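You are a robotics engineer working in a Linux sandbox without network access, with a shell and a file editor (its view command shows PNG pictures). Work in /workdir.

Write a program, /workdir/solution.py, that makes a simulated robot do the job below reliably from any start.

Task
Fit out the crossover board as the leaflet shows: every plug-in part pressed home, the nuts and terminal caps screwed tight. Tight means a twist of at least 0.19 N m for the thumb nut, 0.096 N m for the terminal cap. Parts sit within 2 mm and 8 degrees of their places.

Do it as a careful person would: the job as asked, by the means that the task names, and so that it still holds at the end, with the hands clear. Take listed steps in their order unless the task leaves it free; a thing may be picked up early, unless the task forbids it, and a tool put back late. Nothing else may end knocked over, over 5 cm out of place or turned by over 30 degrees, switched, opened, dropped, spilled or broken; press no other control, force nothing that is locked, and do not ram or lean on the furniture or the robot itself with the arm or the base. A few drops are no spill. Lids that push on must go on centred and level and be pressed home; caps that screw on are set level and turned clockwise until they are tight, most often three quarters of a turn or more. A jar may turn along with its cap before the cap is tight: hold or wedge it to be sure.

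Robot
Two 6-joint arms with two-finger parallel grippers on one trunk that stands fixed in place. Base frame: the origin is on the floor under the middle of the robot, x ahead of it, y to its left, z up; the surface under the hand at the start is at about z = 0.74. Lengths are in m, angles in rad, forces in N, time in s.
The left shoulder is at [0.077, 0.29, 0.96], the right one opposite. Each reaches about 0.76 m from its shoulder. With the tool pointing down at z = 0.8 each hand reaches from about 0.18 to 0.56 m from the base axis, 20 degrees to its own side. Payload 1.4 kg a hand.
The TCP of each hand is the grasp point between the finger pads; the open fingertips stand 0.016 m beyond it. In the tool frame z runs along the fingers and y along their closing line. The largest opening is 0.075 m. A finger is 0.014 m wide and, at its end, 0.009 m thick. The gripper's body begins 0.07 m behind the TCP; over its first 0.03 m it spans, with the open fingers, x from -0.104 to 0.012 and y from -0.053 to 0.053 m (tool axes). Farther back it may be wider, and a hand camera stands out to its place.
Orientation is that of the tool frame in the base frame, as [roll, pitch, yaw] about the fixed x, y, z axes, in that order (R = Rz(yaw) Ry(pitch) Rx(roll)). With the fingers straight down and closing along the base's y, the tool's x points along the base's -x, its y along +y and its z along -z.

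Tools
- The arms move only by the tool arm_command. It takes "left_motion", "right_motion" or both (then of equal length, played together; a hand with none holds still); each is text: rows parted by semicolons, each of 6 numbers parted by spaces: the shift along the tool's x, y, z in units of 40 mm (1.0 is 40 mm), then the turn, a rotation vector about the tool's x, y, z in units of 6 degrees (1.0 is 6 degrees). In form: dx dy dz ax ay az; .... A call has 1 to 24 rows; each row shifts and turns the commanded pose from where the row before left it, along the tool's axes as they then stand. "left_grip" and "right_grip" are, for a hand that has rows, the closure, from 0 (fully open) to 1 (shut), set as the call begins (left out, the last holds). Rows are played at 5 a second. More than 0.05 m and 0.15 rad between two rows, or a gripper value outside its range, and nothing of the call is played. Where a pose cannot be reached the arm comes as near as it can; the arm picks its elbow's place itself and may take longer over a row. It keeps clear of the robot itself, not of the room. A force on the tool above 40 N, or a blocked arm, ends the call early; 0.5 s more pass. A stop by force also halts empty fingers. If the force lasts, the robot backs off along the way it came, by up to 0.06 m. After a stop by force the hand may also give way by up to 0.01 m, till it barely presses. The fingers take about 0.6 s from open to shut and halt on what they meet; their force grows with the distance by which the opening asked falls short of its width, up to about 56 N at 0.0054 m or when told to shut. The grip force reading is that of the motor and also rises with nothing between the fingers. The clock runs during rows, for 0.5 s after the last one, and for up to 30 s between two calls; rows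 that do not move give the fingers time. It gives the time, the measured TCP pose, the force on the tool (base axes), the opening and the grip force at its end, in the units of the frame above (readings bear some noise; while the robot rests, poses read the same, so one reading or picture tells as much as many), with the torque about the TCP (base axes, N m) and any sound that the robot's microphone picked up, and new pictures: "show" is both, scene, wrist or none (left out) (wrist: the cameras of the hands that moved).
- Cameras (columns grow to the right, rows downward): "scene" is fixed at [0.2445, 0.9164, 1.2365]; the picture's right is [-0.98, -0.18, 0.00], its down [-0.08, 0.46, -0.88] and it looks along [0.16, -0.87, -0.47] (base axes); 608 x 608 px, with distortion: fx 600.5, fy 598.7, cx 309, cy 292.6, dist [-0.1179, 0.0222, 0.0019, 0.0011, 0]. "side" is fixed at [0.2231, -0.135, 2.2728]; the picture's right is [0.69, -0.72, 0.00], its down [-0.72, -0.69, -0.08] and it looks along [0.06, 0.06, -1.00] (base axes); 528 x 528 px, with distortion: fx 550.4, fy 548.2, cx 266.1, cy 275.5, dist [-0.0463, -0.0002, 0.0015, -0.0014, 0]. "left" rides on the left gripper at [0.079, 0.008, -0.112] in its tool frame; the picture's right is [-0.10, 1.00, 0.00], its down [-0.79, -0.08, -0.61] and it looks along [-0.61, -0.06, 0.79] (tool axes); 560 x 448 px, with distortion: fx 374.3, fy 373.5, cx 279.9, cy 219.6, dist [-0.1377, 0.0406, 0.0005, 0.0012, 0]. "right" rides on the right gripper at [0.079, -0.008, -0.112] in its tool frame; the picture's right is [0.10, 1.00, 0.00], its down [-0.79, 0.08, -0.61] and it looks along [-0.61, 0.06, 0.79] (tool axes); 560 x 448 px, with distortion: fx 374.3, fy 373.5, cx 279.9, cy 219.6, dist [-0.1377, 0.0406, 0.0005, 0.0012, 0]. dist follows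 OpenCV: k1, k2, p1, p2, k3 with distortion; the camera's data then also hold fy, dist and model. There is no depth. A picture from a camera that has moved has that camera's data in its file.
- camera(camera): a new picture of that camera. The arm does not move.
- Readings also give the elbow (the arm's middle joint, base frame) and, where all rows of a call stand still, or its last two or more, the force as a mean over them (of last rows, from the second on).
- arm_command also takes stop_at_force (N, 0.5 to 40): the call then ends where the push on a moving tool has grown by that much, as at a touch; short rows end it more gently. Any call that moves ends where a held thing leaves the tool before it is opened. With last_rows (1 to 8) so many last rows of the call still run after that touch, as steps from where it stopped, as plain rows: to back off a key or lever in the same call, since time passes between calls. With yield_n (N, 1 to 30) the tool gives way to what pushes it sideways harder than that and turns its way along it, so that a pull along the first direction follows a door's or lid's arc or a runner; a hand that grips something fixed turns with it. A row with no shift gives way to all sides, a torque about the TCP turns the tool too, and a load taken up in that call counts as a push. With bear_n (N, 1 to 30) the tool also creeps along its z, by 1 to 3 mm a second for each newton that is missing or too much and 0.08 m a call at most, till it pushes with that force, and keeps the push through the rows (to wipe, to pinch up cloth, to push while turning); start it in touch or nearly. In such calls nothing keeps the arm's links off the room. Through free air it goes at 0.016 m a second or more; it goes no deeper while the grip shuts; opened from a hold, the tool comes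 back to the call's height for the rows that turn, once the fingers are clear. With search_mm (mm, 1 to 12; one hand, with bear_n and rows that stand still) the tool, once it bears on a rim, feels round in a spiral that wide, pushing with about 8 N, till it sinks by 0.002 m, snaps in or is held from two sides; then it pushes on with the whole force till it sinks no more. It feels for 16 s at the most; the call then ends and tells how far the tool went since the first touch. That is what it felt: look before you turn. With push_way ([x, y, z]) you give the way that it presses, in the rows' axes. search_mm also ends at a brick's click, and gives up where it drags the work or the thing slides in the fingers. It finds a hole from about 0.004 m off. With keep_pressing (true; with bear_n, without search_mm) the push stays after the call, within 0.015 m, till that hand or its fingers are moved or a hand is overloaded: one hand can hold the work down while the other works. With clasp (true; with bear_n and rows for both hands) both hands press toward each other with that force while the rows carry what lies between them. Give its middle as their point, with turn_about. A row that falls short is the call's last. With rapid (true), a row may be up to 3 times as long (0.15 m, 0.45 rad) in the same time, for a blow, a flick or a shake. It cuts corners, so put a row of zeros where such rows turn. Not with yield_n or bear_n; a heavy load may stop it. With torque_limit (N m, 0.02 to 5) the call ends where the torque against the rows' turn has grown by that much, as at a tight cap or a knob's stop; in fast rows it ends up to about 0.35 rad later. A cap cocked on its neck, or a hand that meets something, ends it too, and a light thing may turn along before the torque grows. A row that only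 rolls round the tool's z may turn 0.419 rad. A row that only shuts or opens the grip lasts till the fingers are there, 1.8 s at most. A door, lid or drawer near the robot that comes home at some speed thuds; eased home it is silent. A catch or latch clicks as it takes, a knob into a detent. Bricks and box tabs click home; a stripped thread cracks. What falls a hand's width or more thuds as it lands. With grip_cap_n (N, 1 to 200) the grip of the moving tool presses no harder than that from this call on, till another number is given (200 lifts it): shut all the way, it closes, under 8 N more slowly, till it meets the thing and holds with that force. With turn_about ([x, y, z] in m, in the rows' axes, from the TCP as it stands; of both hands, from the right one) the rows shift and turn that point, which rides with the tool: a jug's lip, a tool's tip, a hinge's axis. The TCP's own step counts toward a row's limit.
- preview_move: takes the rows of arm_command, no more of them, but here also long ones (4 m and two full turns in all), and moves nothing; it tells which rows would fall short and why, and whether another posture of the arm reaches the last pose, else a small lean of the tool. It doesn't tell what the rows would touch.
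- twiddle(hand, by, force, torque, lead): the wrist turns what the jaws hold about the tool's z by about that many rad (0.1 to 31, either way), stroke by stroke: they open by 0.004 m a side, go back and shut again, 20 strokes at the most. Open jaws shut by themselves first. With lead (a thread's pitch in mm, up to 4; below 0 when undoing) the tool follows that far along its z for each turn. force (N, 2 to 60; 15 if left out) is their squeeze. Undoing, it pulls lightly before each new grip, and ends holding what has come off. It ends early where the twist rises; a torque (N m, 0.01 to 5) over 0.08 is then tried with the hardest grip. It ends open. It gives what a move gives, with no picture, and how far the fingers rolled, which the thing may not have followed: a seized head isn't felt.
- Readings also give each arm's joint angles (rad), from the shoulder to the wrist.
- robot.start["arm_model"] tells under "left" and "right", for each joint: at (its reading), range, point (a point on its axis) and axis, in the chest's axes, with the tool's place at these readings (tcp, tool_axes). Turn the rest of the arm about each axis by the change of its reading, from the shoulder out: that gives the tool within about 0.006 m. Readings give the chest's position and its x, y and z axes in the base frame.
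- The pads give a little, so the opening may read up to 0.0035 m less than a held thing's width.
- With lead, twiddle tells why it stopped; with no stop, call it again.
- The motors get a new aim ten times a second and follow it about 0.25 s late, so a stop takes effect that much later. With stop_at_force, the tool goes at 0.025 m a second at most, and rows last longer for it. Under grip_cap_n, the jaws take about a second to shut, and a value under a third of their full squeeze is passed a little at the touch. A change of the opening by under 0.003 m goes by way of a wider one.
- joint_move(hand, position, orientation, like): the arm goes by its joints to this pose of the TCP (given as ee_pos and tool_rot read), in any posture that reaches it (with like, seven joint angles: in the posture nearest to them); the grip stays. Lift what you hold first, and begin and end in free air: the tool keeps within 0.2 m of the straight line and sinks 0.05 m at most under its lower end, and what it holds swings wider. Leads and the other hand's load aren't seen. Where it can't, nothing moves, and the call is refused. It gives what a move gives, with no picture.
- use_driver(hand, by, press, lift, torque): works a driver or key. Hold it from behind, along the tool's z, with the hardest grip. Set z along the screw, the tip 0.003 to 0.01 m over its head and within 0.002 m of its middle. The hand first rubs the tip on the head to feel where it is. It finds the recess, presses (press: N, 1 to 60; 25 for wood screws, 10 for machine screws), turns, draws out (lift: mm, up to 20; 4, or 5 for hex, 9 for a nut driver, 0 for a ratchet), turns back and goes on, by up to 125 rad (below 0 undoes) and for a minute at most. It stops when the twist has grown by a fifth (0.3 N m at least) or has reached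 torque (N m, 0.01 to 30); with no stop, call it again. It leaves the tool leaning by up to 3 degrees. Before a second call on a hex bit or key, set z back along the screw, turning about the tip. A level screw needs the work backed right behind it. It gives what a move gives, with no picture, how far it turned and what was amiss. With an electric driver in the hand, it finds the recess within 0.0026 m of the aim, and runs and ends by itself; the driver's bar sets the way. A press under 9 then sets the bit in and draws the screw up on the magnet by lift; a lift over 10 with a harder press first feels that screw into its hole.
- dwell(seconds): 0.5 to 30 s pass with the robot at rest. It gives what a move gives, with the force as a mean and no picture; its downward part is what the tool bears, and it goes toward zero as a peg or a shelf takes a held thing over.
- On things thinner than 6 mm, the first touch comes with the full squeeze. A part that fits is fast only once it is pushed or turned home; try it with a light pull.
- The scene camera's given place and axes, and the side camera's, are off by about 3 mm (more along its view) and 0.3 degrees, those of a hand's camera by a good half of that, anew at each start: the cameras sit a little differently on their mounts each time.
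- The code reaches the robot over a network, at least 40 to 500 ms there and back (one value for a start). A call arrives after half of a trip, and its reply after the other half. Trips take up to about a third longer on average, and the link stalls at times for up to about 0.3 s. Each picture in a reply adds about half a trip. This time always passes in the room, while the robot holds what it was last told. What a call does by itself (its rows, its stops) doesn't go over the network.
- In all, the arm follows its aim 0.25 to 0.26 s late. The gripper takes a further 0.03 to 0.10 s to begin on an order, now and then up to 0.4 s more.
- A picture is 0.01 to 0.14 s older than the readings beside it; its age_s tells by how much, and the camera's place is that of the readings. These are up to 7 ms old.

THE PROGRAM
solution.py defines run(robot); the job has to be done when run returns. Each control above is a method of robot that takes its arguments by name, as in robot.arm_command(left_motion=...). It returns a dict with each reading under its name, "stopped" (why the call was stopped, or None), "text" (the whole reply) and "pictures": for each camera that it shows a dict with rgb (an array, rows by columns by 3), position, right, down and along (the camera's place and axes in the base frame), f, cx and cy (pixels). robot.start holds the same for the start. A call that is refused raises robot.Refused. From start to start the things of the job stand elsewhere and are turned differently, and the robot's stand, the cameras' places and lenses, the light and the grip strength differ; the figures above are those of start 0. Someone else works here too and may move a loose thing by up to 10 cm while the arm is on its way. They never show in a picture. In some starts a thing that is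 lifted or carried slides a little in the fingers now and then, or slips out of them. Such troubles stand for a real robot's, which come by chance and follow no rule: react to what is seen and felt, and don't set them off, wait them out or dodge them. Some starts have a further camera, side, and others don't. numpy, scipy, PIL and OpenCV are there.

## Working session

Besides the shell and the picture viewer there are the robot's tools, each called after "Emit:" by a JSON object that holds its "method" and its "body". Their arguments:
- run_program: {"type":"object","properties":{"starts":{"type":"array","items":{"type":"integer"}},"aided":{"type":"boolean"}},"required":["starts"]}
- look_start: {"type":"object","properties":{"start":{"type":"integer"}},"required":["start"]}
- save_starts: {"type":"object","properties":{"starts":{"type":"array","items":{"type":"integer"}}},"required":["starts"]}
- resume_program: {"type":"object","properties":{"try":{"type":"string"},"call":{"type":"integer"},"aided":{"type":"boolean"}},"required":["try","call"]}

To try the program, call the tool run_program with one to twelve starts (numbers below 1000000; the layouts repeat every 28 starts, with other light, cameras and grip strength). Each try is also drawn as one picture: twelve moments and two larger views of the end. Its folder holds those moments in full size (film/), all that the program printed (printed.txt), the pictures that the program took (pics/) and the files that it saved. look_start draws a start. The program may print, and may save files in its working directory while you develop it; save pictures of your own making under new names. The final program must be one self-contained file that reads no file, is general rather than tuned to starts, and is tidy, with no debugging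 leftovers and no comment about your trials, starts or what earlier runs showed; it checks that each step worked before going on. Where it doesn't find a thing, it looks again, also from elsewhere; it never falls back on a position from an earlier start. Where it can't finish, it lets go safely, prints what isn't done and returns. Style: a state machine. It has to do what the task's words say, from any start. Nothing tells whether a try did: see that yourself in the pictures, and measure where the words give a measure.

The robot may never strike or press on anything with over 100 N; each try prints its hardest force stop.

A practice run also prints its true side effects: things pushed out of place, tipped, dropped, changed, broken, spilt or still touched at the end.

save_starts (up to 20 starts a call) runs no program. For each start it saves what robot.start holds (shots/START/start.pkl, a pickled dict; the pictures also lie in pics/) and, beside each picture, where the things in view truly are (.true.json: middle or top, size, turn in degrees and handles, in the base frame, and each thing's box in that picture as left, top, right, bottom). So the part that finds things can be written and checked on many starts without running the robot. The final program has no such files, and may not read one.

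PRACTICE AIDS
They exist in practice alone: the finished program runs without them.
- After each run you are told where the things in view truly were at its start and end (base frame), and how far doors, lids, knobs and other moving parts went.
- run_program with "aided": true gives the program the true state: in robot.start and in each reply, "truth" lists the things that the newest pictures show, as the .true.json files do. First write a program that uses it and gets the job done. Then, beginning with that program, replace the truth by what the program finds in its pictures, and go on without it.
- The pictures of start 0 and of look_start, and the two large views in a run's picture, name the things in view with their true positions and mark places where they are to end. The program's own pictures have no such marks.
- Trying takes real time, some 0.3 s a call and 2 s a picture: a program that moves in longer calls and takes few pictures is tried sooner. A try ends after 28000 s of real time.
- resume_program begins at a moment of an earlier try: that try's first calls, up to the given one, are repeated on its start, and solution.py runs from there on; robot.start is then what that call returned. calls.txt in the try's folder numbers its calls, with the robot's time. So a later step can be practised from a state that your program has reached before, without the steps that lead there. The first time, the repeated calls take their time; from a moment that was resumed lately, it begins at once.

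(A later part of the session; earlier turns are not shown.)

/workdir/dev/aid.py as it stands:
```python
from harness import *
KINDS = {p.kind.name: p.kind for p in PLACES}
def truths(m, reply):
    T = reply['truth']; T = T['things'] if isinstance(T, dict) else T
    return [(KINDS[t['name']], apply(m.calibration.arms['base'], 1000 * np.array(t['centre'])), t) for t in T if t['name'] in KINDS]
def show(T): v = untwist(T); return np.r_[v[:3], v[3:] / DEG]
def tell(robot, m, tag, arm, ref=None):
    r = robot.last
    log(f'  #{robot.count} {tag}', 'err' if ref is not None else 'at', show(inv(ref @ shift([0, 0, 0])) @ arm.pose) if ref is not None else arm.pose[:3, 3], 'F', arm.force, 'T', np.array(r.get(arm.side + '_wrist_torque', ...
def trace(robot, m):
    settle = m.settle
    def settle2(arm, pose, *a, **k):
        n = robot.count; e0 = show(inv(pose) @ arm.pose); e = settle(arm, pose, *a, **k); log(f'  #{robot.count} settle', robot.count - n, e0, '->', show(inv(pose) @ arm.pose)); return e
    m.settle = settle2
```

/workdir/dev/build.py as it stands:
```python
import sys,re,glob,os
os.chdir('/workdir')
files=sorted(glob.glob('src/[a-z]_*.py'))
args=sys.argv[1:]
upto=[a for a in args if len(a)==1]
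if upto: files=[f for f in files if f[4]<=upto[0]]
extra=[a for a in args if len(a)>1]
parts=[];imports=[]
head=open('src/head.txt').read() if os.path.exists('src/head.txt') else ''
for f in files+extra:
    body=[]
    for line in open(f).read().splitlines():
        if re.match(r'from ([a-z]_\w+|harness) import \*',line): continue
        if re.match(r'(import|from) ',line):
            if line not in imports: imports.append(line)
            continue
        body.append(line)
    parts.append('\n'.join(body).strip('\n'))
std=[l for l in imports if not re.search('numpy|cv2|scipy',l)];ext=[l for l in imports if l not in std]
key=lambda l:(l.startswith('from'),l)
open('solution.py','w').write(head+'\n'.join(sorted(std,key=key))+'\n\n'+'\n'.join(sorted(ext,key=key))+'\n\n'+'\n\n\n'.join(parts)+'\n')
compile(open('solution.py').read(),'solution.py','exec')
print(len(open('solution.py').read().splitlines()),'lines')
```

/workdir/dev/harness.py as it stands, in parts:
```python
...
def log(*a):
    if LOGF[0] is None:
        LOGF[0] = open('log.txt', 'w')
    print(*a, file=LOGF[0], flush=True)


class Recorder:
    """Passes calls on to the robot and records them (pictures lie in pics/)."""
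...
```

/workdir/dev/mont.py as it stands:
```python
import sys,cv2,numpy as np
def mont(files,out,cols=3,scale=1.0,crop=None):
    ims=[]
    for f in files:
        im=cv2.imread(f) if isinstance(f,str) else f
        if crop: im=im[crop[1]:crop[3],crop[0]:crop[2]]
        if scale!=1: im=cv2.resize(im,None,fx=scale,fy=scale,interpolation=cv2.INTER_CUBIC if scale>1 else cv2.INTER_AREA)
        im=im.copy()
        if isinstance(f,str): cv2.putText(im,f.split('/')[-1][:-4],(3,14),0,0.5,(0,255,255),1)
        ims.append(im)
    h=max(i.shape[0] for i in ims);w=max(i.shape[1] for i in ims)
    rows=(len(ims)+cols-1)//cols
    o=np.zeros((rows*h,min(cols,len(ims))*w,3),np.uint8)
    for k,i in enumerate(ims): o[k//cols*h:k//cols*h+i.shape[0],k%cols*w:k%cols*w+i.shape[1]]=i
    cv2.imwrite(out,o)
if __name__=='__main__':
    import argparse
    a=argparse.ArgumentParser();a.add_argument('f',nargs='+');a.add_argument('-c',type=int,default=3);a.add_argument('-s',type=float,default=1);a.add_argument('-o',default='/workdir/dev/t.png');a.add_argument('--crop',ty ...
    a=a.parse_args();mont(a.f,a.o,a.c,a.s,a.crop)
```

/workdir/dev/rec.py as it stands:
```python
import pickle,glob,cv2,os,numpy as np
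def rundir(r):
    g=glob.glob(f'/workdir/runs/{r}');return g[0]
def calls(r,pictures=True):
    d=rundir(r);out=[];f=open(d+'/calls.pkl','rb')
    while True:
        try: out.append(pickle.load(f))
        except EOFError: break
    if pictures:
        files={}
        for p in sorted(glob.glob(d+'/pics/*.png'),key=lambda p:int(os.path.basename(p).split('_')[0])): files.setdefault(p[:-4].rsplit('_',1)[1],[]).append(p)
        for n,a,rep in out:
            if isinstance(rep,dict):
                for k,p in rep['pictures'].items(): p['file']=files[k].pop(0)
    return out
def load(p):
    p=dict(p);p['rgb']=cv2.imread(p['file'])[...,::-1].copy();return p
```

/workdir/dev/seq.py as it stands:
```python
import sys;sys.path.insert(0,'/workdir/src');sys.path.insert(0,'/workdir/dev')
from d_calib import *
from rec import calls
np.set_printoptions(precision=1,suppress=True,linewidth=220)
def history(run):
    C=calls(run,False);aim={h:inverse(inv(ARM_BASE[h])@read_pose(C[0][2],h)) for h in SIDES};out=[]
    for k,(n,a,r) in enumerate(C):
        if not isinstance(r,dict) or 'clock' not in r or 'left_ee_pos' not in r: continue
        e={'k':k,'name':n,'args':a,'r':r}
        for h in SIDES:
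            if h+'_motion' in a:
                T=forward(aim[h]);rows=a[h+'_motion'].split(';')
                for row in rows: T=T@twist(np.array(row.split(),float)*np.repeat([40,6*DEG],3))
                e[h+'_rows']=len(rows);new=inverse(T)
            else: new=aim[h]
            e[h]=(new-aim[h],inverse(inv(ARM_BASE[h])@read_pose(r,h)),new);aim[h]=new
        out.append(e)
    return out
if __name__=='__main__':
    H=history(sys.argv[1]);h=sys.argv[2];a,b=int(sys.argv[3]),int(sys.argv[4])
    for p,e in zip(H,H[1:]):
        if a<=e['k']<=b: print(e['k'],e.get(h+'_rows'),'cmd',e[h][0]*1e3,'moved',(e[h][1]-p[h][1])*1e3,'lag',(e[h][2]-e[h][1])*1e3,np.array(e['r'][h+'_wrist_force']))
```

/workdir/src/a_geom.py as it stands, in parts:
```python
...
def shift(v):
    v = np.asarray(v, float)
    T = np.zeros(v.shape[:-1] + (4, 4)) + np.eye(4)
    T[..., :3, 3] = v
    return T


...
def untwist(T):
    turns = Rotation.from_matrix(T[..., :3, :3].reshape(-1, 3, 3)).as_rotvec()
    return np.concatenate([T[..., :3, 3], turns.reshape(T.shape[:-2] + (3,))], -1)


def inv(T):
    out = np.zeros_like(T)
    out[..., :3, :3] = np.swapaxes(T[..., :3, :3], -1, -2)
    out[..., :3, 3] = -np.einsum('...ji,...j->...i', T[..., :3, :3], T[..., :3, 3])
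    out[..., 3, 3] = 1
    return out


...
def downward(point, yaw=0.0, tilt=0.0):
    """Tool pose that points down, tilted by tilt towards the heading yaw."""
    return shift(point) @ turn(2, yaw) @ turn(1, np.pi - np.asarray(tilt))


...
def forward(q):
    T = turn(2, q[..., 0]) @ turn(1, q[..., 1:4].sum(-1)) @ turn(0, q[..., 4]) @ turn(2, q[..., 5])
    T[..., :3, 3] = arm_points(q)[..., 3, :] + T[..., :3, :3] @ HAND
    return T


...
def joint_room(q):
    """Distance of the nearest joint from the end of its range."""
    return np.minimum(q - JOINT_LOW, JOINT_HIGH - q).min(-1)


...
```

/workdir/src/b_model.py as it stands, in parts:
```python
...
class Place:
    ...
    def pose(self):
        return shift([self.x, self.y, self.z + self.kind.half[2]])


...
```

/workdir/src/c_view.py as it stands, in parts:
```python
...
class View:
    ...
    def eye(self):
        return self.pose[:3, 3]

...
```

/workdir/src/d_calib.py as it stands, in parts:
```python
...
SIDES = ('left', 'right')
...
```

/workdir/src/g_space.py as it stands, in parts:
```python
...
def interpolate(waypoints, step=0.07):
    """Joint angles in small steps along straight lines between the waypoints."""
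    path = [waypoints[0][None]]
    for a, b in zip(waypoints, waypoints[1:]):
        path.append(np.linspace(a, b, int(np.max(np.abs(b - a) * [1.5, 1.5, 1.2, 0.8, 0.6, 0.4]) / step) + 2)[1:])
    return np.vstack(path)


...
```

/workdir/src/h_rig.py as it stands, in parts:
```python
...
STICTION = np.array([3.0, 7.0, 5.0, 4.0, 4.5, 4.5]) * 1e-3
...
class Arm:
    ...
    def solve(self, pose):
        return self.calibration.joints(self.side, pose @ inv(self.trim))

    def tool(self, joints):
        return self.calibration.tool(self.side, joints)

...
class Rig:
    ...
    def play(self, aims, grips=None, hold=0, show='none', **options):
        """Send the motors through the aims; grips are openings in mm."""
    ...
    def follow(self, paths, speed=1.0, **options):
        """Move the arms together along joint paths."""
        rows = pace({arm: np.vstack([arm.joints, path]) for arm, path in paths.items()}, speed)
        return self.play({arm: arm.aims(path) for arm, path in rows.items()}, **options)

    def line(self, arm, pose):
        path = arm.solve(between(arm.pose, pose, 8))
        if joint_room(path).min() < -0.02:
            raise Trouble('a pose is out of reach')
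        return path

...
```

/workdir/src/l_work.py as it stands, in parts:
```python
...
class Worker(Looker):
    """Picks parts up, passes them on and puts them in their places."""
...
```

```bash
cd /workdir; sed -n 2,70p runs/006_start0/log.txt | grep -v '^[a-z_ ]*:' | cut -c1-150 | head -48; python dev/mont.py runs/008_start0/pics/0{22,39,43,50,52,56,59,63,80,88,94}_right.png runs/008_start0/pics/103_right.png -c 4 -s 0.7
```

```text
0.003 [3.] [3.] [-0.46 -3.33  2.46  2.89 -0.28 -3.87] [ 7.48 -2.93  2.38  1.73  5.24  6.89]
0.003 [6.] [6.] [ 1.07  1.25  8.12  6.69 -0.63 -2.33] [5.21 1.   7.35 1.55 5.06 6.66]
0.003 [9.] [9.] [6.44 4.43 9.91 9.27 7.89 3.04] [6.12 2.02 9.41 3.22 3.55 5.6 ]
0.003 [12.] [12.] [ 7.51  9.84 13.39 13.42  7.55  4.13] [8.97 6.12 9.44 8.43 7.64 8.56]
0.003 [15.] [15.] [10.33  8.79 15.64 12.17  8.52  4.96] [11.8   8.   13.68 11.42 10.29 11.55]
0.003 [18.] [18.] [16.34 11.05 18.53 11.78 14.53 10.97] [13.91 11.73 16.27 15.01 13.57 11.9 ]
0.003 [21.] [21.] [18.04 14.94 22.29 18.22 13.2  10.7 ] [16.55 16.7  15.22 20.77 15.37 13.82]
0.003 [24.] [24.] [21.93 19.49 23.1  21.64 21.97 20.59] [20.24 20.65 22.23 20.57 19.16 14.9 ]
0.003 [27.] [27.] [25.98 19.91 26.54 22.71 26.87 24.64] [22.27 20.01 28.84 21.56 21.3  18.22]
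0.003 [30.] [30.] [27.77 25.35 27.48 25.32 27.18 24.45] [24.98 23.34 31.42 24.12 26.22 28.33]
wait [27.62 26.11 27.89 26.14 27.26 24.31] [24.69 21.88 32.82 22.52 25.12 27.95]
-0.003 [27.] [27.] [25.67 26.   27.96 24.23 25.27 23.36] [23.02 24.49 30.4  25.07 24.72 26.4 ]
-0.003 [24.] [24.] [23.7  24.77 27.82 21.62 23.28 21.39] [22.82 24.15 29.57 24.34 25.67 28.12]
-0.003 [21.] [21.] [22.12 25.78 22.84 22.61 23.14 21.8 ] [20.1  23.33 26.53 17.77 21.75 18.95]
-0.003 [18.] [18.] [21.77 24.46 20.07 17.69 22.85 21.42] [19.55 20.13 21.66 13.91 19.76 15.95]
-0.003 [15.] [15.] [17.18 21.87 18.43 17.06 16.93 16.84] [17.87 19.05 19.16 11.4  18.01 15.07]
-0.003 [12.] [12.] [16.89 20.86 14.08 15.35 17.76 14.53] [13.73 15.41 15.64  7.74 14.38  9.62]
-0.003 [9.] [9.] [11.22 16.49  6.29 11.71 12.14 12.84] [12.05  8.16 12.47  7.94 13.28  9.74]
-0.003 [6.] [6.] [10.63 12.89  5.8   8.88  9.9  10.24] [ 8.25  9.02 10.64  7.56 10.02  5.9 ]
-0.003 [3.] [3.] [ 3.91 13.39 -0.19  9.58  4.78  5.51] [6.51 6.32 8.02 3.24 8.07 6.02]
-0.003 [0.] [0.] [2.5  8.96 2.9  1.93 4.33 4.1 ] [ 6.51  5.63  4.18 -0.38  7.45  3.95]
-0.003 [-3.] [-3.] [ 0.79  5.37 -2.71  2.14  3.85  4.38] [ 2.24  4.34 -0.82 -1.2   3.62  1.65]
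-0.003 [-6.] [-6.] [ -2.48  -0.86  -2.54 -10.6   -0.49  -6.89] [ 0.9   2.76 -3.71 -6.38  1.63  0.32]
-0.003 [-9.] [-9.] [ -4.93  -5.88  -4.63 -12.34  -3.08  -7.32] [-2.31 -1.57 -4.7  -8.94 -2.83 -0.84]
-0.003 [-12.] [-12.] [-10.27  -4.68  -8.2  -11.46 -10.32 -12.66] [ -7.83  -4.23  -7.35 -12.08  -6.57  -5.25]
wait [-10.77  -5.15  -8.35 -11.85 -10.35 -11.16] [ -7.69  -3.67  -8.53 -11.45  -6.57  -5.11]
0.006 [-6.] [-6.] [-7.49 -4.55 -9.58 -7.44 -7.06 -9.88] [ -3.88  -3.47  -7.53 -11.05  -5.33  -2.33]
0.006 [0.] [0.] [-3.97 -5.5   2.33 -7.58 -4.29 -6.38] [ 1.01 -4.66 -1.71 -6.18  0.36  2.45]
0.006 [6.] [6.] [ 3.16 -1.31  6.38  1.88  1.   -1.25] [ 3.16  1.26  3.47  1.43 -0.03  4.58]
0.006 [12.] [12.] [ 7.53  5.25 11.73  6.79  4.86  4.14] [10.83  6.8   7.82  9.04  9.81 10.42]
0.006 [18.] [18.] [17.47 11.38 20.32 14.64 15.71 12.1 ] [15.39 12.86 16.35 11.93 10.96 13.32]
0.006 [24.] [24.] [22.05 16.09 28.91 15.15 22.06 16.7 ] [22.9  19.33 21.98 18.91 20.07 21.45]
0.006 [30.] [30.] [26.38 24.85 29.64 28.69 25.47 23.08] [25.96 24.73 26.35 25.81 20.49 23.15]
0.006 [36.] [36.] [34.76 27.95 34.44 30.77 34.93 32.45] [33.32 32.67 33.28 30.2  32.66 32.61]
wait [34.92 28.84 34.68 31.58 36.06 31.62] [33.31 32.61 33.41 30.63 32.03 30.62]
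-0.012 [24.] [24.] [26.7  28.25 25.17 27.8  24.37 23.39] [28.76 29.04 31.   25.67 28.76 25.47]
-0.012 [12.] [12.] [16.6  19.18 14.74 15.32 17.83 12.24] [17.51 19.07 14.93 15.06 18.8  15.7 ]
-0.012 [0.] [0.] [ 2.79  5.49  5.73 -1.33  2.17 -0.62] [ 3.17  5.48  4.21 -1.44  3.94  2.6 ]
-0.012 [-12.] [-12.] [ -9.27 -10.25   2.03 -17.35  -7.32  -9.66] [ -7.39  -7.61  -4.33 -15.31  -6.79  -7.75]
-0.012 [-24.] [-24.] [-19.62 -18.97 -15.6  -25.43 -15.27 -19.89] [-21.38 -20.33 -17.02 -26.61 -19.67 -18.63]
wait [-19.31 -18.04 -18.4  -23.57 -15.26 -19.58] [-21.38 -20.51 -17.24 -26.22 -19.67 -18.63]
0.0015 [-22.5] [-22.5] [-19.75 -17.99 -20.08 -21.77 -17.28 -20.02] [-21.69 -19.95 -17.85 -29.76 -19.89 -18.79]
0.0015 [-21.] [-21.] [-19.1  -19.09 -16.83 -25.93 -17.39 -19.37] [-18.45 -20.21 -18.02 -26.96 -18.01 -17.68]
0.0015 [-19.5] [-19.5] [-16.09 -20.59 -13.63 -25.8  -15.18 -18.36] [-18.45 -20.03 -17.8  -27.35 -18.01 -17.68]
0.0015 [-18.] [-18.] [-18.93 -19.77 -10.92 -21.96 -19.68 -19.24] [-17.85 -19.26 -17.89 -23.04 -17.99 -17.26]
0.0015 [-16.5] [-16.5] [-16.73 -20.02 -11.73 -21.06 -17.68 -19.04] [-18.28 -19.32 -17.73 -21.13 -19.02 -17.75]
0.0015 [-15.] [-15.] [-15.92 -19.32 -12.68 -18.9  -16.49 -18.23] [-15.62 -19.51 -11.21 -21.84 -19.9  -19.27]
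0.0015 [-13.5] [-13.5] [-14.25 -20.74  -6.49 -22.75 -15.38 -17.57] [-15.45 -15.02 -11.96 -17.62 -13.82 -17.4 ]
```

View /workdir/dev/t.png

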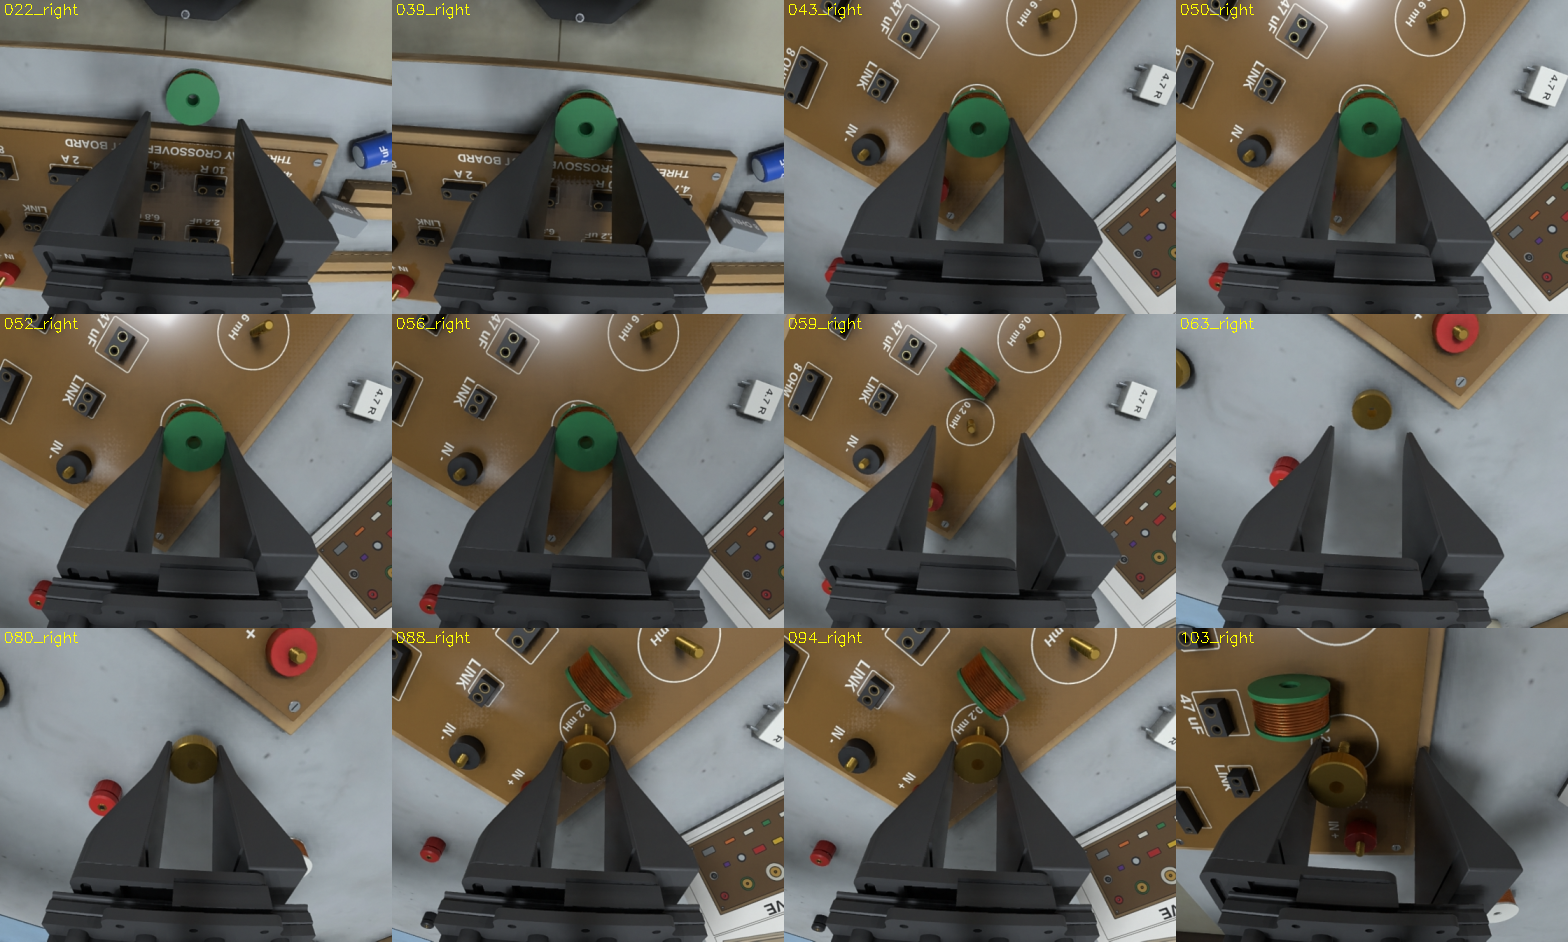

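```bash
cd /workdir/dev; cat > t17.py <<'E'
from seq import *
H=history('006_start0');h='left'
def rq(r): a=np.array(r[h+'_joint angles']);return a
e0=H[1]
print(e0['r'][h+'_joint angles'],e0[h][1].round(4).tolist(),e0['r'][h+'_ee_pos'],e0['r'][h+'_tool_rot'])
np.set_printoptions(precision=1,suppress=True,linewidth=220)
for e in H[2:26]:
    A=forward(e[h][2]);B=forward(e[h][1]);d=untwist(inv(A)@B)
    print(e['k'],((e[h][2]-e0[h][2])*1e3)[:1],np.delete(rq(e['r'])-rq(e0['r']),2)*1e3,(e[h][1]-e0[h][1])*1e3,d[:3],d[3:]*1e3,np.array(e['r'][h+'_elbow'])*1e3)
E
python t17.py
```

```text
[0.459, 0.745, 0.0, 1.276, 1.124, 1.573, 0.063] [-0.4588, 0.7455, 1.275, 1.1252, -0.0013, -0.0622] [0.4183, 0.1202, 0.8614] [3.14, -0.004, 2.745]
3 [3.] [-2.  0.  2. -3. -2. -2.] [ 1.   0.6  0.7 -3.3  1.1  1. ] [-0.7 -1.2 -2.5] [-2.9 -7.2 -3.4] [ 238.7  214.1 1153.5]
4 [6.] [-3.  4.  7.  0. -2. -4.] [2.5 5.1 6.4 0.5 0.7 2.5] [ 0.4 -1.2 -1.4] [-6.6 -2.3 -3.4] [ 238.6  210.8 1150.9]
5 [9.] [-9.  9.  7.  3. -9. -9.] [7.9 8.3 8.2 3.  9.2 7.9] [-0.  -1.1 -1.5] [-1.  -3.4 -3.4] [ 242.1  209.5 1152.2]
6 [12.] [-9. 12. 12.  7. -9. -9.] [ 9.  13.7 11.6  7.2  8.9  9. ] [ 0.6 -1.4 -0.6] [-4.6  0.5 -3.4] [ 240.1  209.8 1151. ]
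7 [15.] [-12.  12.  14.   7. -11. -11.] [11.8 12.7 13.9  6.   9.9  9.8] [-1.  -1.3 -2.1] [-6.3 -8.6 -5.3] [ 242.4  211.9 1153.3]
8 [18.] [-17.  14.  17.   5. -16. -16.] [17.8 14.9 16.8  5.6 15.9 15.8] [-1.9 -0.5 -2.2] [ -3.  -12.7  -5.2] [ 243.5  213.8 1148.8]
9 [21.] [-19.  18.  21.  12. -16. -16.] [19.5 18.8 20.5 12.  14.5 15.6] [-0.8 -0.4 -1.9] [-7.7 -7.8 -7.2] [ 242.7  215.2 1150.7]
10 [24.] [-24.  23.  21.  16. -23. -26.] [23.4 23.4 21.3 15.4 23.3 25.4] [-1.2 -0.7 -1.7] [-1.9 -7.8 -1.2] [ 244.1  211.5 1152.6]
11 [27.] [-28.  25.  24.  17. -28. -30.] [27.4 23.8 24.8 16.5 28.2 29.5] [-1.7 -0.6 -2.5] [  0.2 -11.8  -1. ] [ 244.2  215.9 1148.5]
12 [30.] [-30.  30.  24.  21. -28. -30.] [29.2 29.2 25.7 19.1 28.5 29.3] [-2.2 -0.8 -2. ] [ -2.6 -11.9  -3. ] [ 248.1  213.5 1148.4]
13 [30.] [-30.  30.  26.  21. -28. -30.] [29.1 30.  26.1 19.9 28.6 29.2] [-1.8 -0.8 -1.7] [-2.6 -9.9 -3. ] [ 248.1  213.5 1148.4]
14 [27.] [-28.  30.  24.  19. -28. -30.] [27.1 29.9 26.2 18.  26.6 28.2] [-0.5 -0.4 -0. ] [-1.7 -2.8 -2.2] [ 246.9  211.9 1148.9]
15 [24.] [-26.  30.  24.  17. -25. -28.] [25.2 28.7 26.1 15.4 24.6 26.2] [ 0.6 -0.1  1.2] [-0.8  2.2 -2.4] [ 246.9  211.9 1148.9]
16 [21.] [-24.  28.  23.  16. -27. -28.] [23.6 29.7 21.1 16.4 24.5 26.7] [1.3 0.2 2.1] [ 1.9  8.3 -0.5] [ 241.9  214.  1149.6]
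17 [18.] [-23.  28.  19.  12. -25. -26.] [23.2 28.3 18.3 11.5 24.2 26.3] [1.1 0.9 2.8] [ 4.8  8.3 -0.5] [ 241.9  214.  1149.6]
18 [15.] [-19.  26.  14.  12. -20. -23.] [18.6 25.8 16.7 10.8 18.3 21.7] [2.1 0.7 3.2] [ 1.5 12.4 -0.5] [ 245.4  214.8 1146.5]
19 [12.] [-19.  25.  12.  10. -20. -21.] [18.3 24.7 12.3  9.1 19.1 19.4] [2.2 1.2 3.6] [ 5.3 14.5 -2.6] [ 242.2  211.2 1150.7]
20 [9.] [-14.  19.   3.   7. -14. -18.] [12.7 20.4  4.5  5.5 13.5 17.7] [0.6 0.6 2.2] [2.9 7.6 1.5] [ 241.3  211.  1149.2]
21 [6.] [-12.  16.   5.   2. -13. -16.] [12.1 16.8  4.   2.7 11.2 15.1] [1.2 1.5 2.4] [ 3.5  9.7 -0.5] [ 244.1  213.5 1148.9]
22 [3.] [ -5.  18.  -2.   3.  -6. -11.] [ 5.4 17.3 -1.9  3.4  6.1 10.4] [1.7 0.3 3. ] [ 1.1 13.9  1.6] [ 241.8  210.7 1149.9]
23 [-0.] [ -3.  14.  -2.  -2.  -6. -11.] [ 4.  12.8  1.1 -4.3  5.7  9. ] [2.2 0.6 3.9] [ 3.6 14.   1.6] [ 240.3  209.1 1149.4]
24 [-3.] [-2. 11. -5. -3. -6. -9.] [ 2.2  9.2 -4.5 -4.1  5.2  9.2] [2.1 0.8 3. ] [ 6.1 14.2  3.6] [ 237.7  210.6 1152.7]
25 [-6.] [  2.   4.  -4. -16.   0.   2.] [ -1.    3.   -4.3 -16.8   0.8  -2. ] [0.4 0.5 2.9] [ 5.2  4.4 -4.4] [ 237.4  209.8 1153. ]
26 [-9.] [  4.  -1.  -7. -17.   1.   2.] [ -3.5  -2.   -6.4 -18.6  -1.7  -2.5] [0.8 0.8 2.2] [ 5.5  4.5 -2.4] [ 239.3  213.1 1150.9]
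```

```bash
cd /workdir; cat > dev/exp4.py <<'E'
def run(robot):
    robot = Recorder(robot); m = Worker(robot); rng = np.random.default_rng(0)
    try:
        def err(goal): return {a: untwist(inv(goal[a]) @ a.pose) * [1, 1, 1, 1e3, 1e3, 1e3] for a in m.arms}
        res = {}
        def note(tag, goal):
            for a, e in err(goal).items(): res.setdefault((tag), []).append(e)
        def dither(q, amps, rep, signs):
            m.play({a: np.repeat([q[a] + STICTION * signs * k for k in amps] + [q[a]], rep, 0) for a in m.arms})
        for trial in range(10):
            goal = {a: downward([rng.uniform(-70, 60), s * rng.uniform(150, 220), 100], -s * rng.uniform(0, 0.9), rng.uniform(-0.1, 0.3)) for a, s in zip(m.arms, (1, -1))}
            q = {a: a.solve(goal[a]) for a in m.arms}
            if min(joint_room(v) for v in q.values()) < 0.05: continue
            for mode in 'ABCD':
                m.follow({a: interpolate([a.joints, a.solve(shift(rng.normal(0, 3, 3) + [0, 0, 25]) @ goal[a])]) for a in m.arms})
                m.follow({a: m.line(a, goal[a]) for a in m.arms}, 0.2); note('slide', goal)
                if mode == 'A':
                    m.play({a: a.aim[None] for a in m.arms}, hold=4); note('wait', goal)
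                    for i in range(4):
                        m.play({a: a.solve(shift(goal[a][:3, 3] - a.pose[:3, 3]) @ a.calibration.tool(a.side, a.aim))[None] for a in m.arms}); note(f'nudge{i}', goal)
                else:
                    amps, rep = {'B': ([2, -1.7, 1.4, -1.1, 0.8, -0.5], 1), 'C': ([1.8, -1.5, 1.25, -1.0, 0.75, -0.5], 2), 'D': ([3, -2.7, 2.4, -2.1, 1.8, -1.5, 1.2, -0.9, 0.6, -0.3], 1)}[mode]
                    signs = np.array([1, 1, 1, -1, 1, 1]); qq = dict(q)
                    for i in range(2):
                        dither(qq, amps, rep, signs); note(f'{mode}{i}', goal)
                        qq = {a: a.solve(shift(goal[a][:3, 3] - a.pose[:3, 3]) @ a.calibration.tool(a.side, qq[a])) for a in m.arms}
        for k, v in res.items(): log(k, len(v), 'mean', np.mean(v, 0), 'rms', np.sqrt(np.mean(np.square(v), 0)))
    except Exception:
        log(traceback.format_exc())
E
python dev/build.py l dev/harness.py dev/aid.py dev/exp4.py
```

```text
1809 lines
```

Emit:
{"method": "run_program", "body": {"starts": [0,7], "aided": true}}

```text
start 0: the program ran to its end; ended at 321 s after 190 calls; force stops 0; side effects: none; picture: runs/009_start0/film.png
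truly, at the start (base frame, m): large coil middle [0.317, -0.516, 0.753], turned -157.0 degrees; medium coil middle [0.599, -0.279, 0.751], turned -36.0 degrees; small coil middle [0.274, 0.015, 0.749], turned 57.0 degrees; film capacitor middle [0.568, 0.109, 0.748], turned -114.0 degrees; box capacitor middle [0.404, 0.336, 0.746], turned 35.0 degrees; film capacitor middle [0.309, 0.472, 0.748], turned -93.0 degrees; can capacitor middle [0.298, 0.167, 0.751], turned 23.0 degrees; cement resistor middle [0.555, 0.01, 0.746], turned 111.0 degrees; power resistor middle [0.485, 0.428, 0.746], turned 67.0 degrees; cement resistor middle [0.286, 0.251, 0.746], turned -66.0 degrees; tweeter fuse middle [0.496, 0.342, 0.745], turned -126.0 degrees; link plug middle [0.573, 0.217, 0.746], turned 45.0 degrees; load plug middle [0.354, 0.142, 0.764], turned -105.0 degrees; thumb nut middle [0.522, -0.435, 0.746], turned 71.0 degrees; thumb nut middle [0.33, -0.271, 0.746], turned -98.0 degrees; thumb nut middle [0.457, -0.222, 0.746], turned 87.0 degrees
truly, at the end (base frame, m): large coil middle [0.317, -0.516, 0.753], turned -157.0 degrees; medium coil middle [0.599, -0.279, 0.751], turned -36.0 degrees; small coil middle [0.274, 0.015, 0.749], turned 57.0 degrees; film capacitor middle [0.568, 0.109, 0.748], turned -114.0 degrees; box capacitor middle [0.404, 0.336, 0.746], turned 35.0 degrees; film capacitor middle [0.309, 0.472, 0.748], turned -93.0 degrees; can capacitor middle [0.298, 0.167, 0.751], turned 23.0 degrees; cement resistor middle [0.555, 0.01, 0.746], turned 111.0 degrees; power resistor middle [0.485, 0.428, 0.746], turned 67.0 degrees; cement resistor middle [0.286, 0.251, 0.746], turned -66.0 degrees; tweeter fuse middle [0.496, 0.342, 0.745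], turned -126.0 degrees; link plug middle [0.573, 0.217, 0.746], turned 45.0 degrees; load plug middle [0.354, 0.142, 0.764], turned -105.0 degrees; thumb nut middle [0.522, -0.435, 0.746], turned 71.0 degrees; thumb nut middle [0.33, -0.271, 0.746], turned -98.0 degrees; thumb nut middle [0.457, -0.222, 0.746], turned 87.0 degrees

start 7: the program ran to its end; ended at 329 s after 190 calls; force stops 0; side effects: none; picture: runs/009_start7/film.png
truly, at the start (base frame, m): large coil middle [0.457, -0.242, 0.753], turned 9.0 degrees; medium coil middle [0.656, -0.281, 0.751], turned 164.0 degrees; small coil middle [0.375, 0.022, 0.749], turned -68.0 degrees; film capacitor middle [0.666, 0.414, 0.748], turned 73.0 degrees; box capacitor middle [0.506, 0.325, 0.746], turned 177.0 degrees; film capacitor middle [0.607, 0.279, 0.748], turned 47.0 degrees; can capacitor middle [0.407, 0.204, 0.751], turned -131.0 degrees; cement resistor middle [0.622, 0.206, 0.746], turned 134.0 degrees; power resistor middle [0.709, 0.332, 0.746], turned 143.0 degrees; cement resistor middle [0.485, 0.245, 0.746], turned 97.0 degrees; tweeter fuse middle [0.391, 0.267, 0.745], turned -39.0 degrees; link plug middle [0.392, 0.452, 0.746], turned 165.0 degrees; load plug middle [0.498, 0.511, 0.749], turned 77.0 degrees; thumb nut middle [0.464, -0.424, 0.746], turned 127.0 degrees; thumb nut middle [0.619, -0.018, 0.746], turned 42.0 degrees; thumb nut middle [0.456, -0.153, 0.746], turned -163.0 degrees
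truly, at the end (base frame, m): large coil middle [0.457, -0.242, 0.753], turned 9.0 degrees; medium coil middle [0.656, -0.281, 0.751], turned 164.0 degrees; small coil middle [0.375, 0.022, 0.749], turned -68.0 degrees; film capacitor middle [0.666, 0.414, 0.748], turned 73.0 degrees; box capacitor middle [0.506, 0.325, 0.746], turned 177.0 degrees; film capacitor middle [0.607, 0.279, 0.748], turned 47.0 degrees; can capacitor middle [0.407, 0.204, 0.751], turned -131.0 degrees; cement resistor middle [0.622, 0.206, 0.746], turned 134.0 degrees; power resistor middle [0.709, 0.332, 0.746], turned 143.0 degrees; cement resistor middle [0.485, 0.245, 0.746], turned 97.0 degrees; tweeter fuse middle [0.391, 0.267, 0.745], turned -39.0 degrees; link plug middle [0.392, 0.452, 0.746], turned 165.0 degrees; load plug middle [0.498, 0.511, 0.749], turned 77.0 degrees; thumb nut middle [0.464, -0.424, 0.746], turned 127.0 degrees; thumb nut middle [0.619, -0.018, 0.746], turned 42.0 degrees; thumb nut middle [0.456, -0.153, 0.746], turned -163.0 degrees
```

```bash
cd /workdir; cat runs/009_start*/log.txt | cut -c1-220
```

```text
slide 80 mean [-0.06 -0.03  0.01 -0.12 -0.95  0.1 ] rms [0.67 0.83 1.16 2.02 3.26 3.08]
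wait 20 mean [0.19 0.01 0.75 0.35 0.25 0.54] rms [0.86 0.67 1.4  1.8  3.68 3.52]
nudge0 20 mean [ 0.69 -0.14  1.33  0.27  2.78  0.84] rms [1.08 0.37 1.66 1.59 4.84 3.41]
nudge1 20 mean [ 0.49 -0.02  0.83 -0.04  3.19  0.93] rms [0.89 0.4  1.2  1.72 4.59 3.33]
nudge2 20 mean [-0.03  0.13  0.11  0.24  2.66  0.78] rms [0.61 0.47 0.69 1.67 4.7  3.28]
nudge3 20 mean [-0.13  0.15 -0.04  0.29  2.91  0.35] rms [0.67 0.39 0.76 2.04 5.31 3.28]
B0 20 mean [-0.01 -0.19 -0.34 -0.98  0.93 -1.66] rms [0.57 0.7  0.78 1.66 2.64 2.9 ]
B1 20 mean [ 0.06 -0.36 -0.31 -0.92  0.47 -1.17] rms [0.55 0.55 1.21 1.7  2.44 2.63]
C0 20 mean [-0.39 -0.03 -0.69 -0.31 -0.65 -2.32] rms [0.77 0.77 0.98 1.69 2.89 3.65]
C1 20 mean [ 0.15 -0.27  0.31 -0.75 -0.62 -1.68] rms [0.91 0.56 0.99 1.63 2.59 2.79]
D0 20 mean [-0.35 -0.31 -0.56 -1.22 -0.46 -1.01] rms [0.7  1.01 0.9  1.92 3.81 2.45]
D1 20 mean [ 0.1  -0.18 -0.23 -1.35 -0.83 -1.12] rms [0.53 0.59 0.92 1.97 3.28 2.98]
slide 80 mean [ 0.8   0.17  0.17 -0.13 -0.03 -0.87] rms [1.49 0.98 1.53 1.96 4.08 2.96]
wait 20 mean [1.35 0.15 1.24 0.47 1.63 0.08] rms [1.94 1.17 2.34 2.77 5.64 3.56]
nudge0 20 mean [1.35 0.17 1.71 0.28 4.63 0.24] rms [1.69 0.68 2.14 3.06 6.97 3.49]
nudge1 20 mean [-0.22  0.25  0.43 -0.22  3.56  0.16] rms [1.21 0.93 1.38 2.42 5.22 3.63]
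nudge2 20 mean [-0.59  0.16  0.18  0.11  3.78  0.07] rms [1.04 0.81 0.77 2.6  6.3  3.7 ]
nudge3 20 mean [-0.34 -0.18  0.24  0.29  4.53  0.76] rms [1.03 0.55 1.09 3.17 7.06 3.88]
B0 20 mean [ 0.27 -0.33 -0.85  0.05 -1.16 -1.11] rms [1.18 0.76 1.48 2.45 2.94 2.13]
B1 20 mean [ 0.12 -0.19  0.29  0.54 -0.55  0.13] rms [1.02 0.62 1.52 2.2  2.48 2.05]
C0 20 mean [ 0.18  0.13 -0.68  0.62 -1.88 -1.07] rms [1.45 0.83 1.31 2.13 3.04 1.95]
C1 20 mean [-0.13 -0.21  0.16  0.28 -1.68 -1.63] rms [1.38 0.59 1.88 1.89 2.82 2.82]
D0 20 mean [ 0.25 -0.23 -0.56 -0.53 -1.12 -1.  ] rms [1.25 0.95 1.1  2.12 3.03 2.07]
D1 20 mean [-0.25 -0.26 -0.26 -0.2  -2.06 -0.77] rms [0.95 0.92 1.07 2.69 4.15 2.74]
```

```bash
cd /workdir/dev; cat > t18.py <<'E'
from seq import *
np.set_printoptions(precision=1,suppress=True,linewidth=220)
H=history('009_start7')
for h in ('left',):
  for e in H[1:58]:
    A=forward(e[h][2]);B=forward(e[h][1]);d=untwist(inv(A)@B)
    if e[h+'_rows']==5 or e[h+'_rows']==1 or e[h+'_rows']>=7 or 1: print(e['k'],e[h+'_rows'],'cmd',e[h][0]*1e3 if abs(e[h][0]).max()<0.02 else '-','lag',(e[h][2]-e[h][1])*1e3,B[:3,3]-A[:3,3],d[3:]*1e3,np.array(e['r'][h+'_wrist_force']))
E
python t18.py | head -40
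```

```text
1 10 cmd - lag [-7.8 10.8 -8.6  0.4  2.5 -1.4] [-0.3  3.8  2.4] [-1.4 -3.2 -6.3] [-6.5  1.6 -1.5]
2 4 cmd - lag [ 4.2 13.4 -5.9  3.4 -1.7  6.8] [-0.1 -2.3  3.8] [  3.7 -10.3  -2.3] [ 5.1 -0.7  0.5]
3 5 cmd [-0. -0.  0. -0.  0. -0.] lag [ 2.4 12.6 -8.2  3.3 -1.3  5.9] [-0.6 -1.3  3.1] [ 2.8 -7.3 -3.4] [-0.2  0.  -0.4]
4 1 cmd [  2.9   6.2 -18.3  12.1  -0.3   2.9] lag [  3.2  10.7 -11.9   6.8  -1.9   6.7] [-1.1 -1.7  1.4] [ 2.9 -5.1 -3.4] [-2.   1.1 -0.1]
5 1 cmd [ 2.1  0.5 -8.7  8.3 -0.2  2.1] lag [  3.5  10.7 -13.6  12.5  -1.3   9. ] [-0.3 -2.   0.8] [ 3.  -9.1 -5.3] [ 2.5 -0.8  0.5]
6 1 cmd [ 1.  -4.4  5.2 -0.7 -0.1  1. ] lag [ 4.6  4.3 -6.   9.5 -1.8 10.1] [ 0.3 -2.8 -0.1] [ 3.1 -7.2 -5.3] [-0.6  0.2 -1.2]
7 1 cmd [ 1.3 -4.2  3.9  0.4 -0.1  1.3] lag [ 5.5 -0.6 -1.7  6.  -1.8 11. ] [ 0.2 -3.1 -0.9] [ 2.2 -3.2 -5.4] [-3.   1.7 -0.7]
8 2 cmd - lag [ -3.6 -12.1   5.8  -0.7   0.6  -1.1] [ 0.9  1.4 -3.4] [-1.9  6.7 -2.7] [ 4.7  0.2 -0.2]
9 5 cmd - lag [ 2.3  9.8  3.3 -5.1 -0.4  4.6] [ 0.4 -1.3  4.6] [ 1.9 -7.8 -2.1] [-0.3 -0.5  1.9]
10 7 cmd [-3.  -7.  -5.8  4.  -0.4 -4.5] lag [-2.4  7.  -0.8 -0.4 -2.5  0.5] [0.5 0.4 2.6] [ 3.8 -5.1 -2.8] [ 3.3 -1.3  0.3]
11 7 cmd [  0.4   0.7  10.8 -11.5  -0.    0.4] lag [-0.6  3.7  5.8 -7.2 -1.  -1.7] [0.3 0.  2.9] [ 1.6 -2.1  1.2] [ 0.1 -0.1  0.5]
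12 2 cmd - lag [  4.2  -0.7 -12.5   8.3  -3.7  -0.5] [-1.9 -1.8 -3.1] [2.4 5.6 4.6] [ 4.5 -1.  -0.1]
13 5 cmd - lag [-2.7 12.7 -4.2 -1.5 -2.2 -5.4] [-0.1  1.   4.1] [ 3.8 -6.4  2.8] [0.2 0.6 1. ]
14 14 cmd [ 3.  -7.  -5.   4.   2.4  4.5] lag [-3.1  3.3 -3.3  3.3 -0.9 -0.2] [0.5 1.  0.5] [ 1.8 -3.1 -2.8] [ 5.2 -0.7  0.2]
15 14 cmd [-2.4 -0.5  4.4 -4.   0.2 -2.4] lag [ -1.5   4.1 -11.8   4.8  -0.1  -0.7] [-1.6  1.  -1. ] [-0.4  2.9 -0.8] [-2.3  0.7 -0.6]
16 2 cmd - lag [ -3.5  -0.3 -17.4  12.3  -1.1  -6.1] [-1.2  1.9 -4.2] [0.  5.5 2.4] [-1.3  0.3 -0.5]
17 5 cmd - lag [  1.9   4.6   7.6 -10.3  -4.2   3.9] [-0.2 -1.6  3.8] [ 4.4 -1.  -2. ] [-0.5 -0.9  1.1]
18 11 cmd [-3.  -7.  -5.   4.   4.2 -2.3] lag [-0.2  0.2 -0.7  0.  -1.9  2.6] [-0.2 -0.3 -0. ] [ 1.8  0.9 -2.8] [-2.1  0.8 -0.6]
19 11 cmd [ 2.1  0.6  0.4 -1.  -0.2  2.1] lag [ 0.9  4.9  0.5  1.2 -2.1 -3.2] [ 0.7 -0.8  1.9] [ 3.4 -6.   4.2] [ 5.  -1.   0.8]
20 5 cmd - lag [-1.8 -4.4  5.  -7.3 -5.5  9.1] [-0.8 -0.6 -0.1] [  6.7   5.4 -11. ] [ 2.5 -1.   0.2]
21 5 cmd - lag [-3.5 11.5 -3.2 -1.7 -3.6 -2. ] [-0.2  0.7  2.9] [ 2.  -7.1 -1.5] [-2.1  1.6  0.2]
22 5 cmd [0. 0. 0. 0. 0. 0.] lag [-3.4 13.1 -5.7  0.9 -5.1 -3.8] [-0.3  0.5  2.8] [ 3.1 -9.1  0.5] [-0.9  0.4  0.5]
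23 1 cmd [-2.6  2.9 -4.9  2.  -0.  -2.6] lag [-2.  10.4 -8.   0.  -3.7 -1.6] [-1.6  0.6  1.6] [ 3.  -3.1 -0.4] [-2.1  0.2 -0.8]
24 1 cmd [ 0.6  2.3 -9.4  7.   0.   0.6] lag [-4.3  6.9 -8.5  3.9 -3.7 -2.9] [-1.   1.2  0.3] [ 3.  -3.  -1.4] [-5.   1.5 -0.8]
25 1 cmd [-0.6 -3.3 -1.5  4.8 -0.  -0.6] lag [-3.1  4.  -2.4  0.8 -3.7 -2.7] [-0.1  0.6  0.7] [ 3.  -3.  -0.4] [-3.8  1.  -0.8]
26 1 cmd [ 0.1 -2.9  6.  -3.   0.   0.1] lag [-1.8  1.9  3.5 -0.8 -3.1 -2.4] [ 1.2 -0.1  1.3] [ 2.1 -5.1  0.6] [ 0.7 -1.8 -0.1]
27 2 cmd - lag [  3.9  -0.7 -10.2   6.5   1.8   3.9] [-1.9 -0.7 -2.6] [-0.5  4.7 -0. ] [-1.7  0.6 -0.8]
28 5 cmd - lag [-0.8  4.9  9.6 -7.3  1.4 -2.9] [2.1 0.1 3.7] [-2.8 -6.8  2.1] [-2.7  0.3  0.6]
29 7 cmd [ 3.  -7.  -5.   4.  -3.3  4.5] lag [ 3.5 -0.5  3.  -2.6  1.9 -0. ] [ 0.1 -0.9  0.6] [-1.7  0.4  3.6] [-0.4  0.1  0. ]
30 7 cmd [ 1.  -0.3  4.6 -4.2  0.   1. ] lag [ 0.5 -4.1  5.  -2.7 -1.9 -1. ] [ 0.5 -0.6 -0.2] [2.2 1.4 1.6] [ 0.2  0.  -0.6]
31 2 cmd - lag [ 2.5 -5.5  1.7 -1.  -5.6  1.7] [-0.6 -1.7 -1.4] [6.6 3.5 0.7] [-1.  -0.2 -0.7]
32 5 cmd - lag [ 2.   9.9  4.2 -4.2 -3.8  1. ] [ 1.  -1.7  4. ] [  1.9 -10.5   1.1] [ 2.7 -0.8 -0.1]
33 14 cmd [ 3.  -7.  -5.   4.   5.6  4.5] lag [ 4.2  0.8  2.9 -4.2  0.2  4.6] [-0.4 -1.5  1. ] [ 0.1  0.4 -0.4] [-0.8 -0.2  0.5]
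34 14 cmd [ 2.9  1.4  3.8 -5.1  0.1  2.9] lag [ 2.9 -2.4  6.3 -2.8 -2.4  1.3] [ 0.8 -1.7  0.6] [ 2.3 -1.6  1.5] [ 0.1 -0.2 -0.8]
35 2 cmd - lag [ -2.6   1.7 -13.7  10.   -7.7  -5.6] [-1.8  0.3 -2.7] [7.8 0.7 3. ] [ 0.   0.4 -1.4]
36 5 cmd - lag [ 0.4  9.3 -4.6  3.4 -4.7  5.4] [-0.2 -1.1  1.8] [ 3.  -8.9 -4.9] [0.1 0.2 1.2]
37 11 cmd [-3.  -7.  -5.   4.   7.7 -4.5] lag [ 2.   5.  -4.6  1.1 -0.4  0.5] [-1.  -0.5  0.6] [ 0.2 -1.6  1.5] [ 2.1 -0.1 -0.1]
38 11 cmd [ 3.6  3.7 -1.3 -2.3  0.1  3.6] lag [ 1.4 -0.1 -0.9  2.5 -0.5 -0.1] [ 0.1 -0.6 -0.3] [ 0.3 -1.6  1.5] [-1.  -0.5  0.2]
39 4 cmd - lag [-1.  -8.   7.3 -8.9 -8.  -4.1] [-0.5 -0.7 -1. ] [ 7.  10.1  3.4] [-2.4  0.3 -0.7]
40 5 cmd - lag [  5.2   1.7  12.5 -11.2  -2.7   9. ] [ 1.2 -3.   3.4] [ 4.5 -2.8 -4.1] [ 1.1 -0.5 -0.4]
```

```bash
cd /workdir/dev; cat > t19.py <<'E'
from seq import *
np.set_printoptions(precision=2,suppress=True,linewidth=220)
def jac(q):
    T=forward(q);J=[]
    for i in range(6):
        U=forward(q+1e-5*np.eye(6)[i]);J.append(np.r_[(U[:3,3]-T[:3,3])/1e3,Rotation.from_matrix(U[:3,:3]@T[:3,:3].T).as_rotvec()]/1e-5)
    return np.array(J).T
for run in ('009_start7','009_start0'):
  H=history(run)
  for h in SIDES:
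    X=[];Y=[];P=[]
    for e in H[1:]:
        if e[h+'_rows'] in (1,7,14,11) and abs(e[h][0]).max()<0.02:
            w=np.r_[e['r'][h+'_wrist_force'],e['r'][h+'_wrist_torque']];X.append(jac(e[h][1]).T@w);Y.append((e[h][2]-e[h][1])*1e3)
    X=np.array(X);Y=np.array(Y)
    print(run,h,len(X),'tau sd',X.std(0),'lag sd',Y.std(0),'corr',np.array([np.corrcoef(X[:,i],Y[:,i])[0,1] for i in range(6)]))
    print(np.corrcoef(Y.T)[[0,1,2,4]])
    B=np.linalg.lstsq(np.c_[X,np.ones(len(X))],Y,rcond=None)[0];print(B[:6].diagonal(),(Y-np.c_[X,np.ones(len(X))]@B).std(0))
E
python t19.py
```

```text
009_start7 left 95 tau sd [0.18 0.33 0.65 0.44 0.09 0.04] lag sd [2.55 4.77 7.23 5.69 2.72 3.19] corr [ 0.02  0.17 -0.28  0.09 -0.25 -0.11]
[[ 1.    0.27 -0.32  0.26  0.33  0.71]
 [ 0.27  1.   -0.71  0.41  0.13  0.27]
 [-0.32 -0.71  1.   -0.84 -0.23 -0.29]
 [ 0.33  0.13 -0.23  0.24  1.    0.07]]
[  7.06  -3.48 -26.89 -29.84 -28.78 -11.58] [2.49 4.47 6.58 5.23 2.59 3.09]
009_start7 right 90 tau sd [0.2  0.34 0.67 0.49 0.09 0.04] lag sd [1.79 5.47 8.5  5.65 2.33 2.48] corr [ 0.01  0.16 -0.2   0.2  -0.18 -0.19]
[[ 1.   -0.19  0.14 -0.23  0.48  0.69]
 [-0.19  1.   -0.79  0.68 -0.12 -0.08]
 [ 0.14 -0.79  1.   -0.91  0.14  0.04]
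 [ 0.48 -0.12  0.14 -0.28  1.    0.29]]
[ -1.24  -2.32   1.81  -0.98 -25.32 -16.78] [1.69 5.25 8.19 5.5  2.21 2.36]
009_start0 left 100 tau sd [0.21 0.29 0.54 0.37 0.09 0.04] lag sd [1.82 3.91 5.72 5.04 2.3  2.31] corr [-0.09  0.38 -0.55  0.4  -0.2  -0.18]
[[ 1.    0.12 -0.23  0.12  0.01  0.41]
 [ 0.12  1.   -0.67  0.53  0.17  0.09]
 [-0.23 -0.67  1.   -0.91  0.08 -0.14]
 [ 0.01  0.17  0.08 -0.21  1.   -0.09]]
[ 3.2  -2.85 -3.8  -5.15 -7.56 -2.22] [1.74 3.26 4.65 4.44 2.18 2.16]
009_start0 right 99 tau sd [0.22 0.3  0.59 0.43 0.09 0.04] lag sd [1.91 3.22 4.76 4.34 3.31 2.77] corr [-0.21  0.05 -0.23  0.12  0.08 -0.26]
[[ 1.    0.1  -0.04  0.07  0.58  0.65]
 [ 0.1   1.   -0.6   0.54 -0.05  0.1 ]
 [-0.04 -0.6   1.   -0.9   0.04  0.08]
 [ 0.58 -0.05  0.04  0.05  1.    0.38]]
[ -4.68  -4.09 -10.9  -15.85 -34.99 -16.26] [1.74 3.14 4.54 4.19 3.1  2.66]
```

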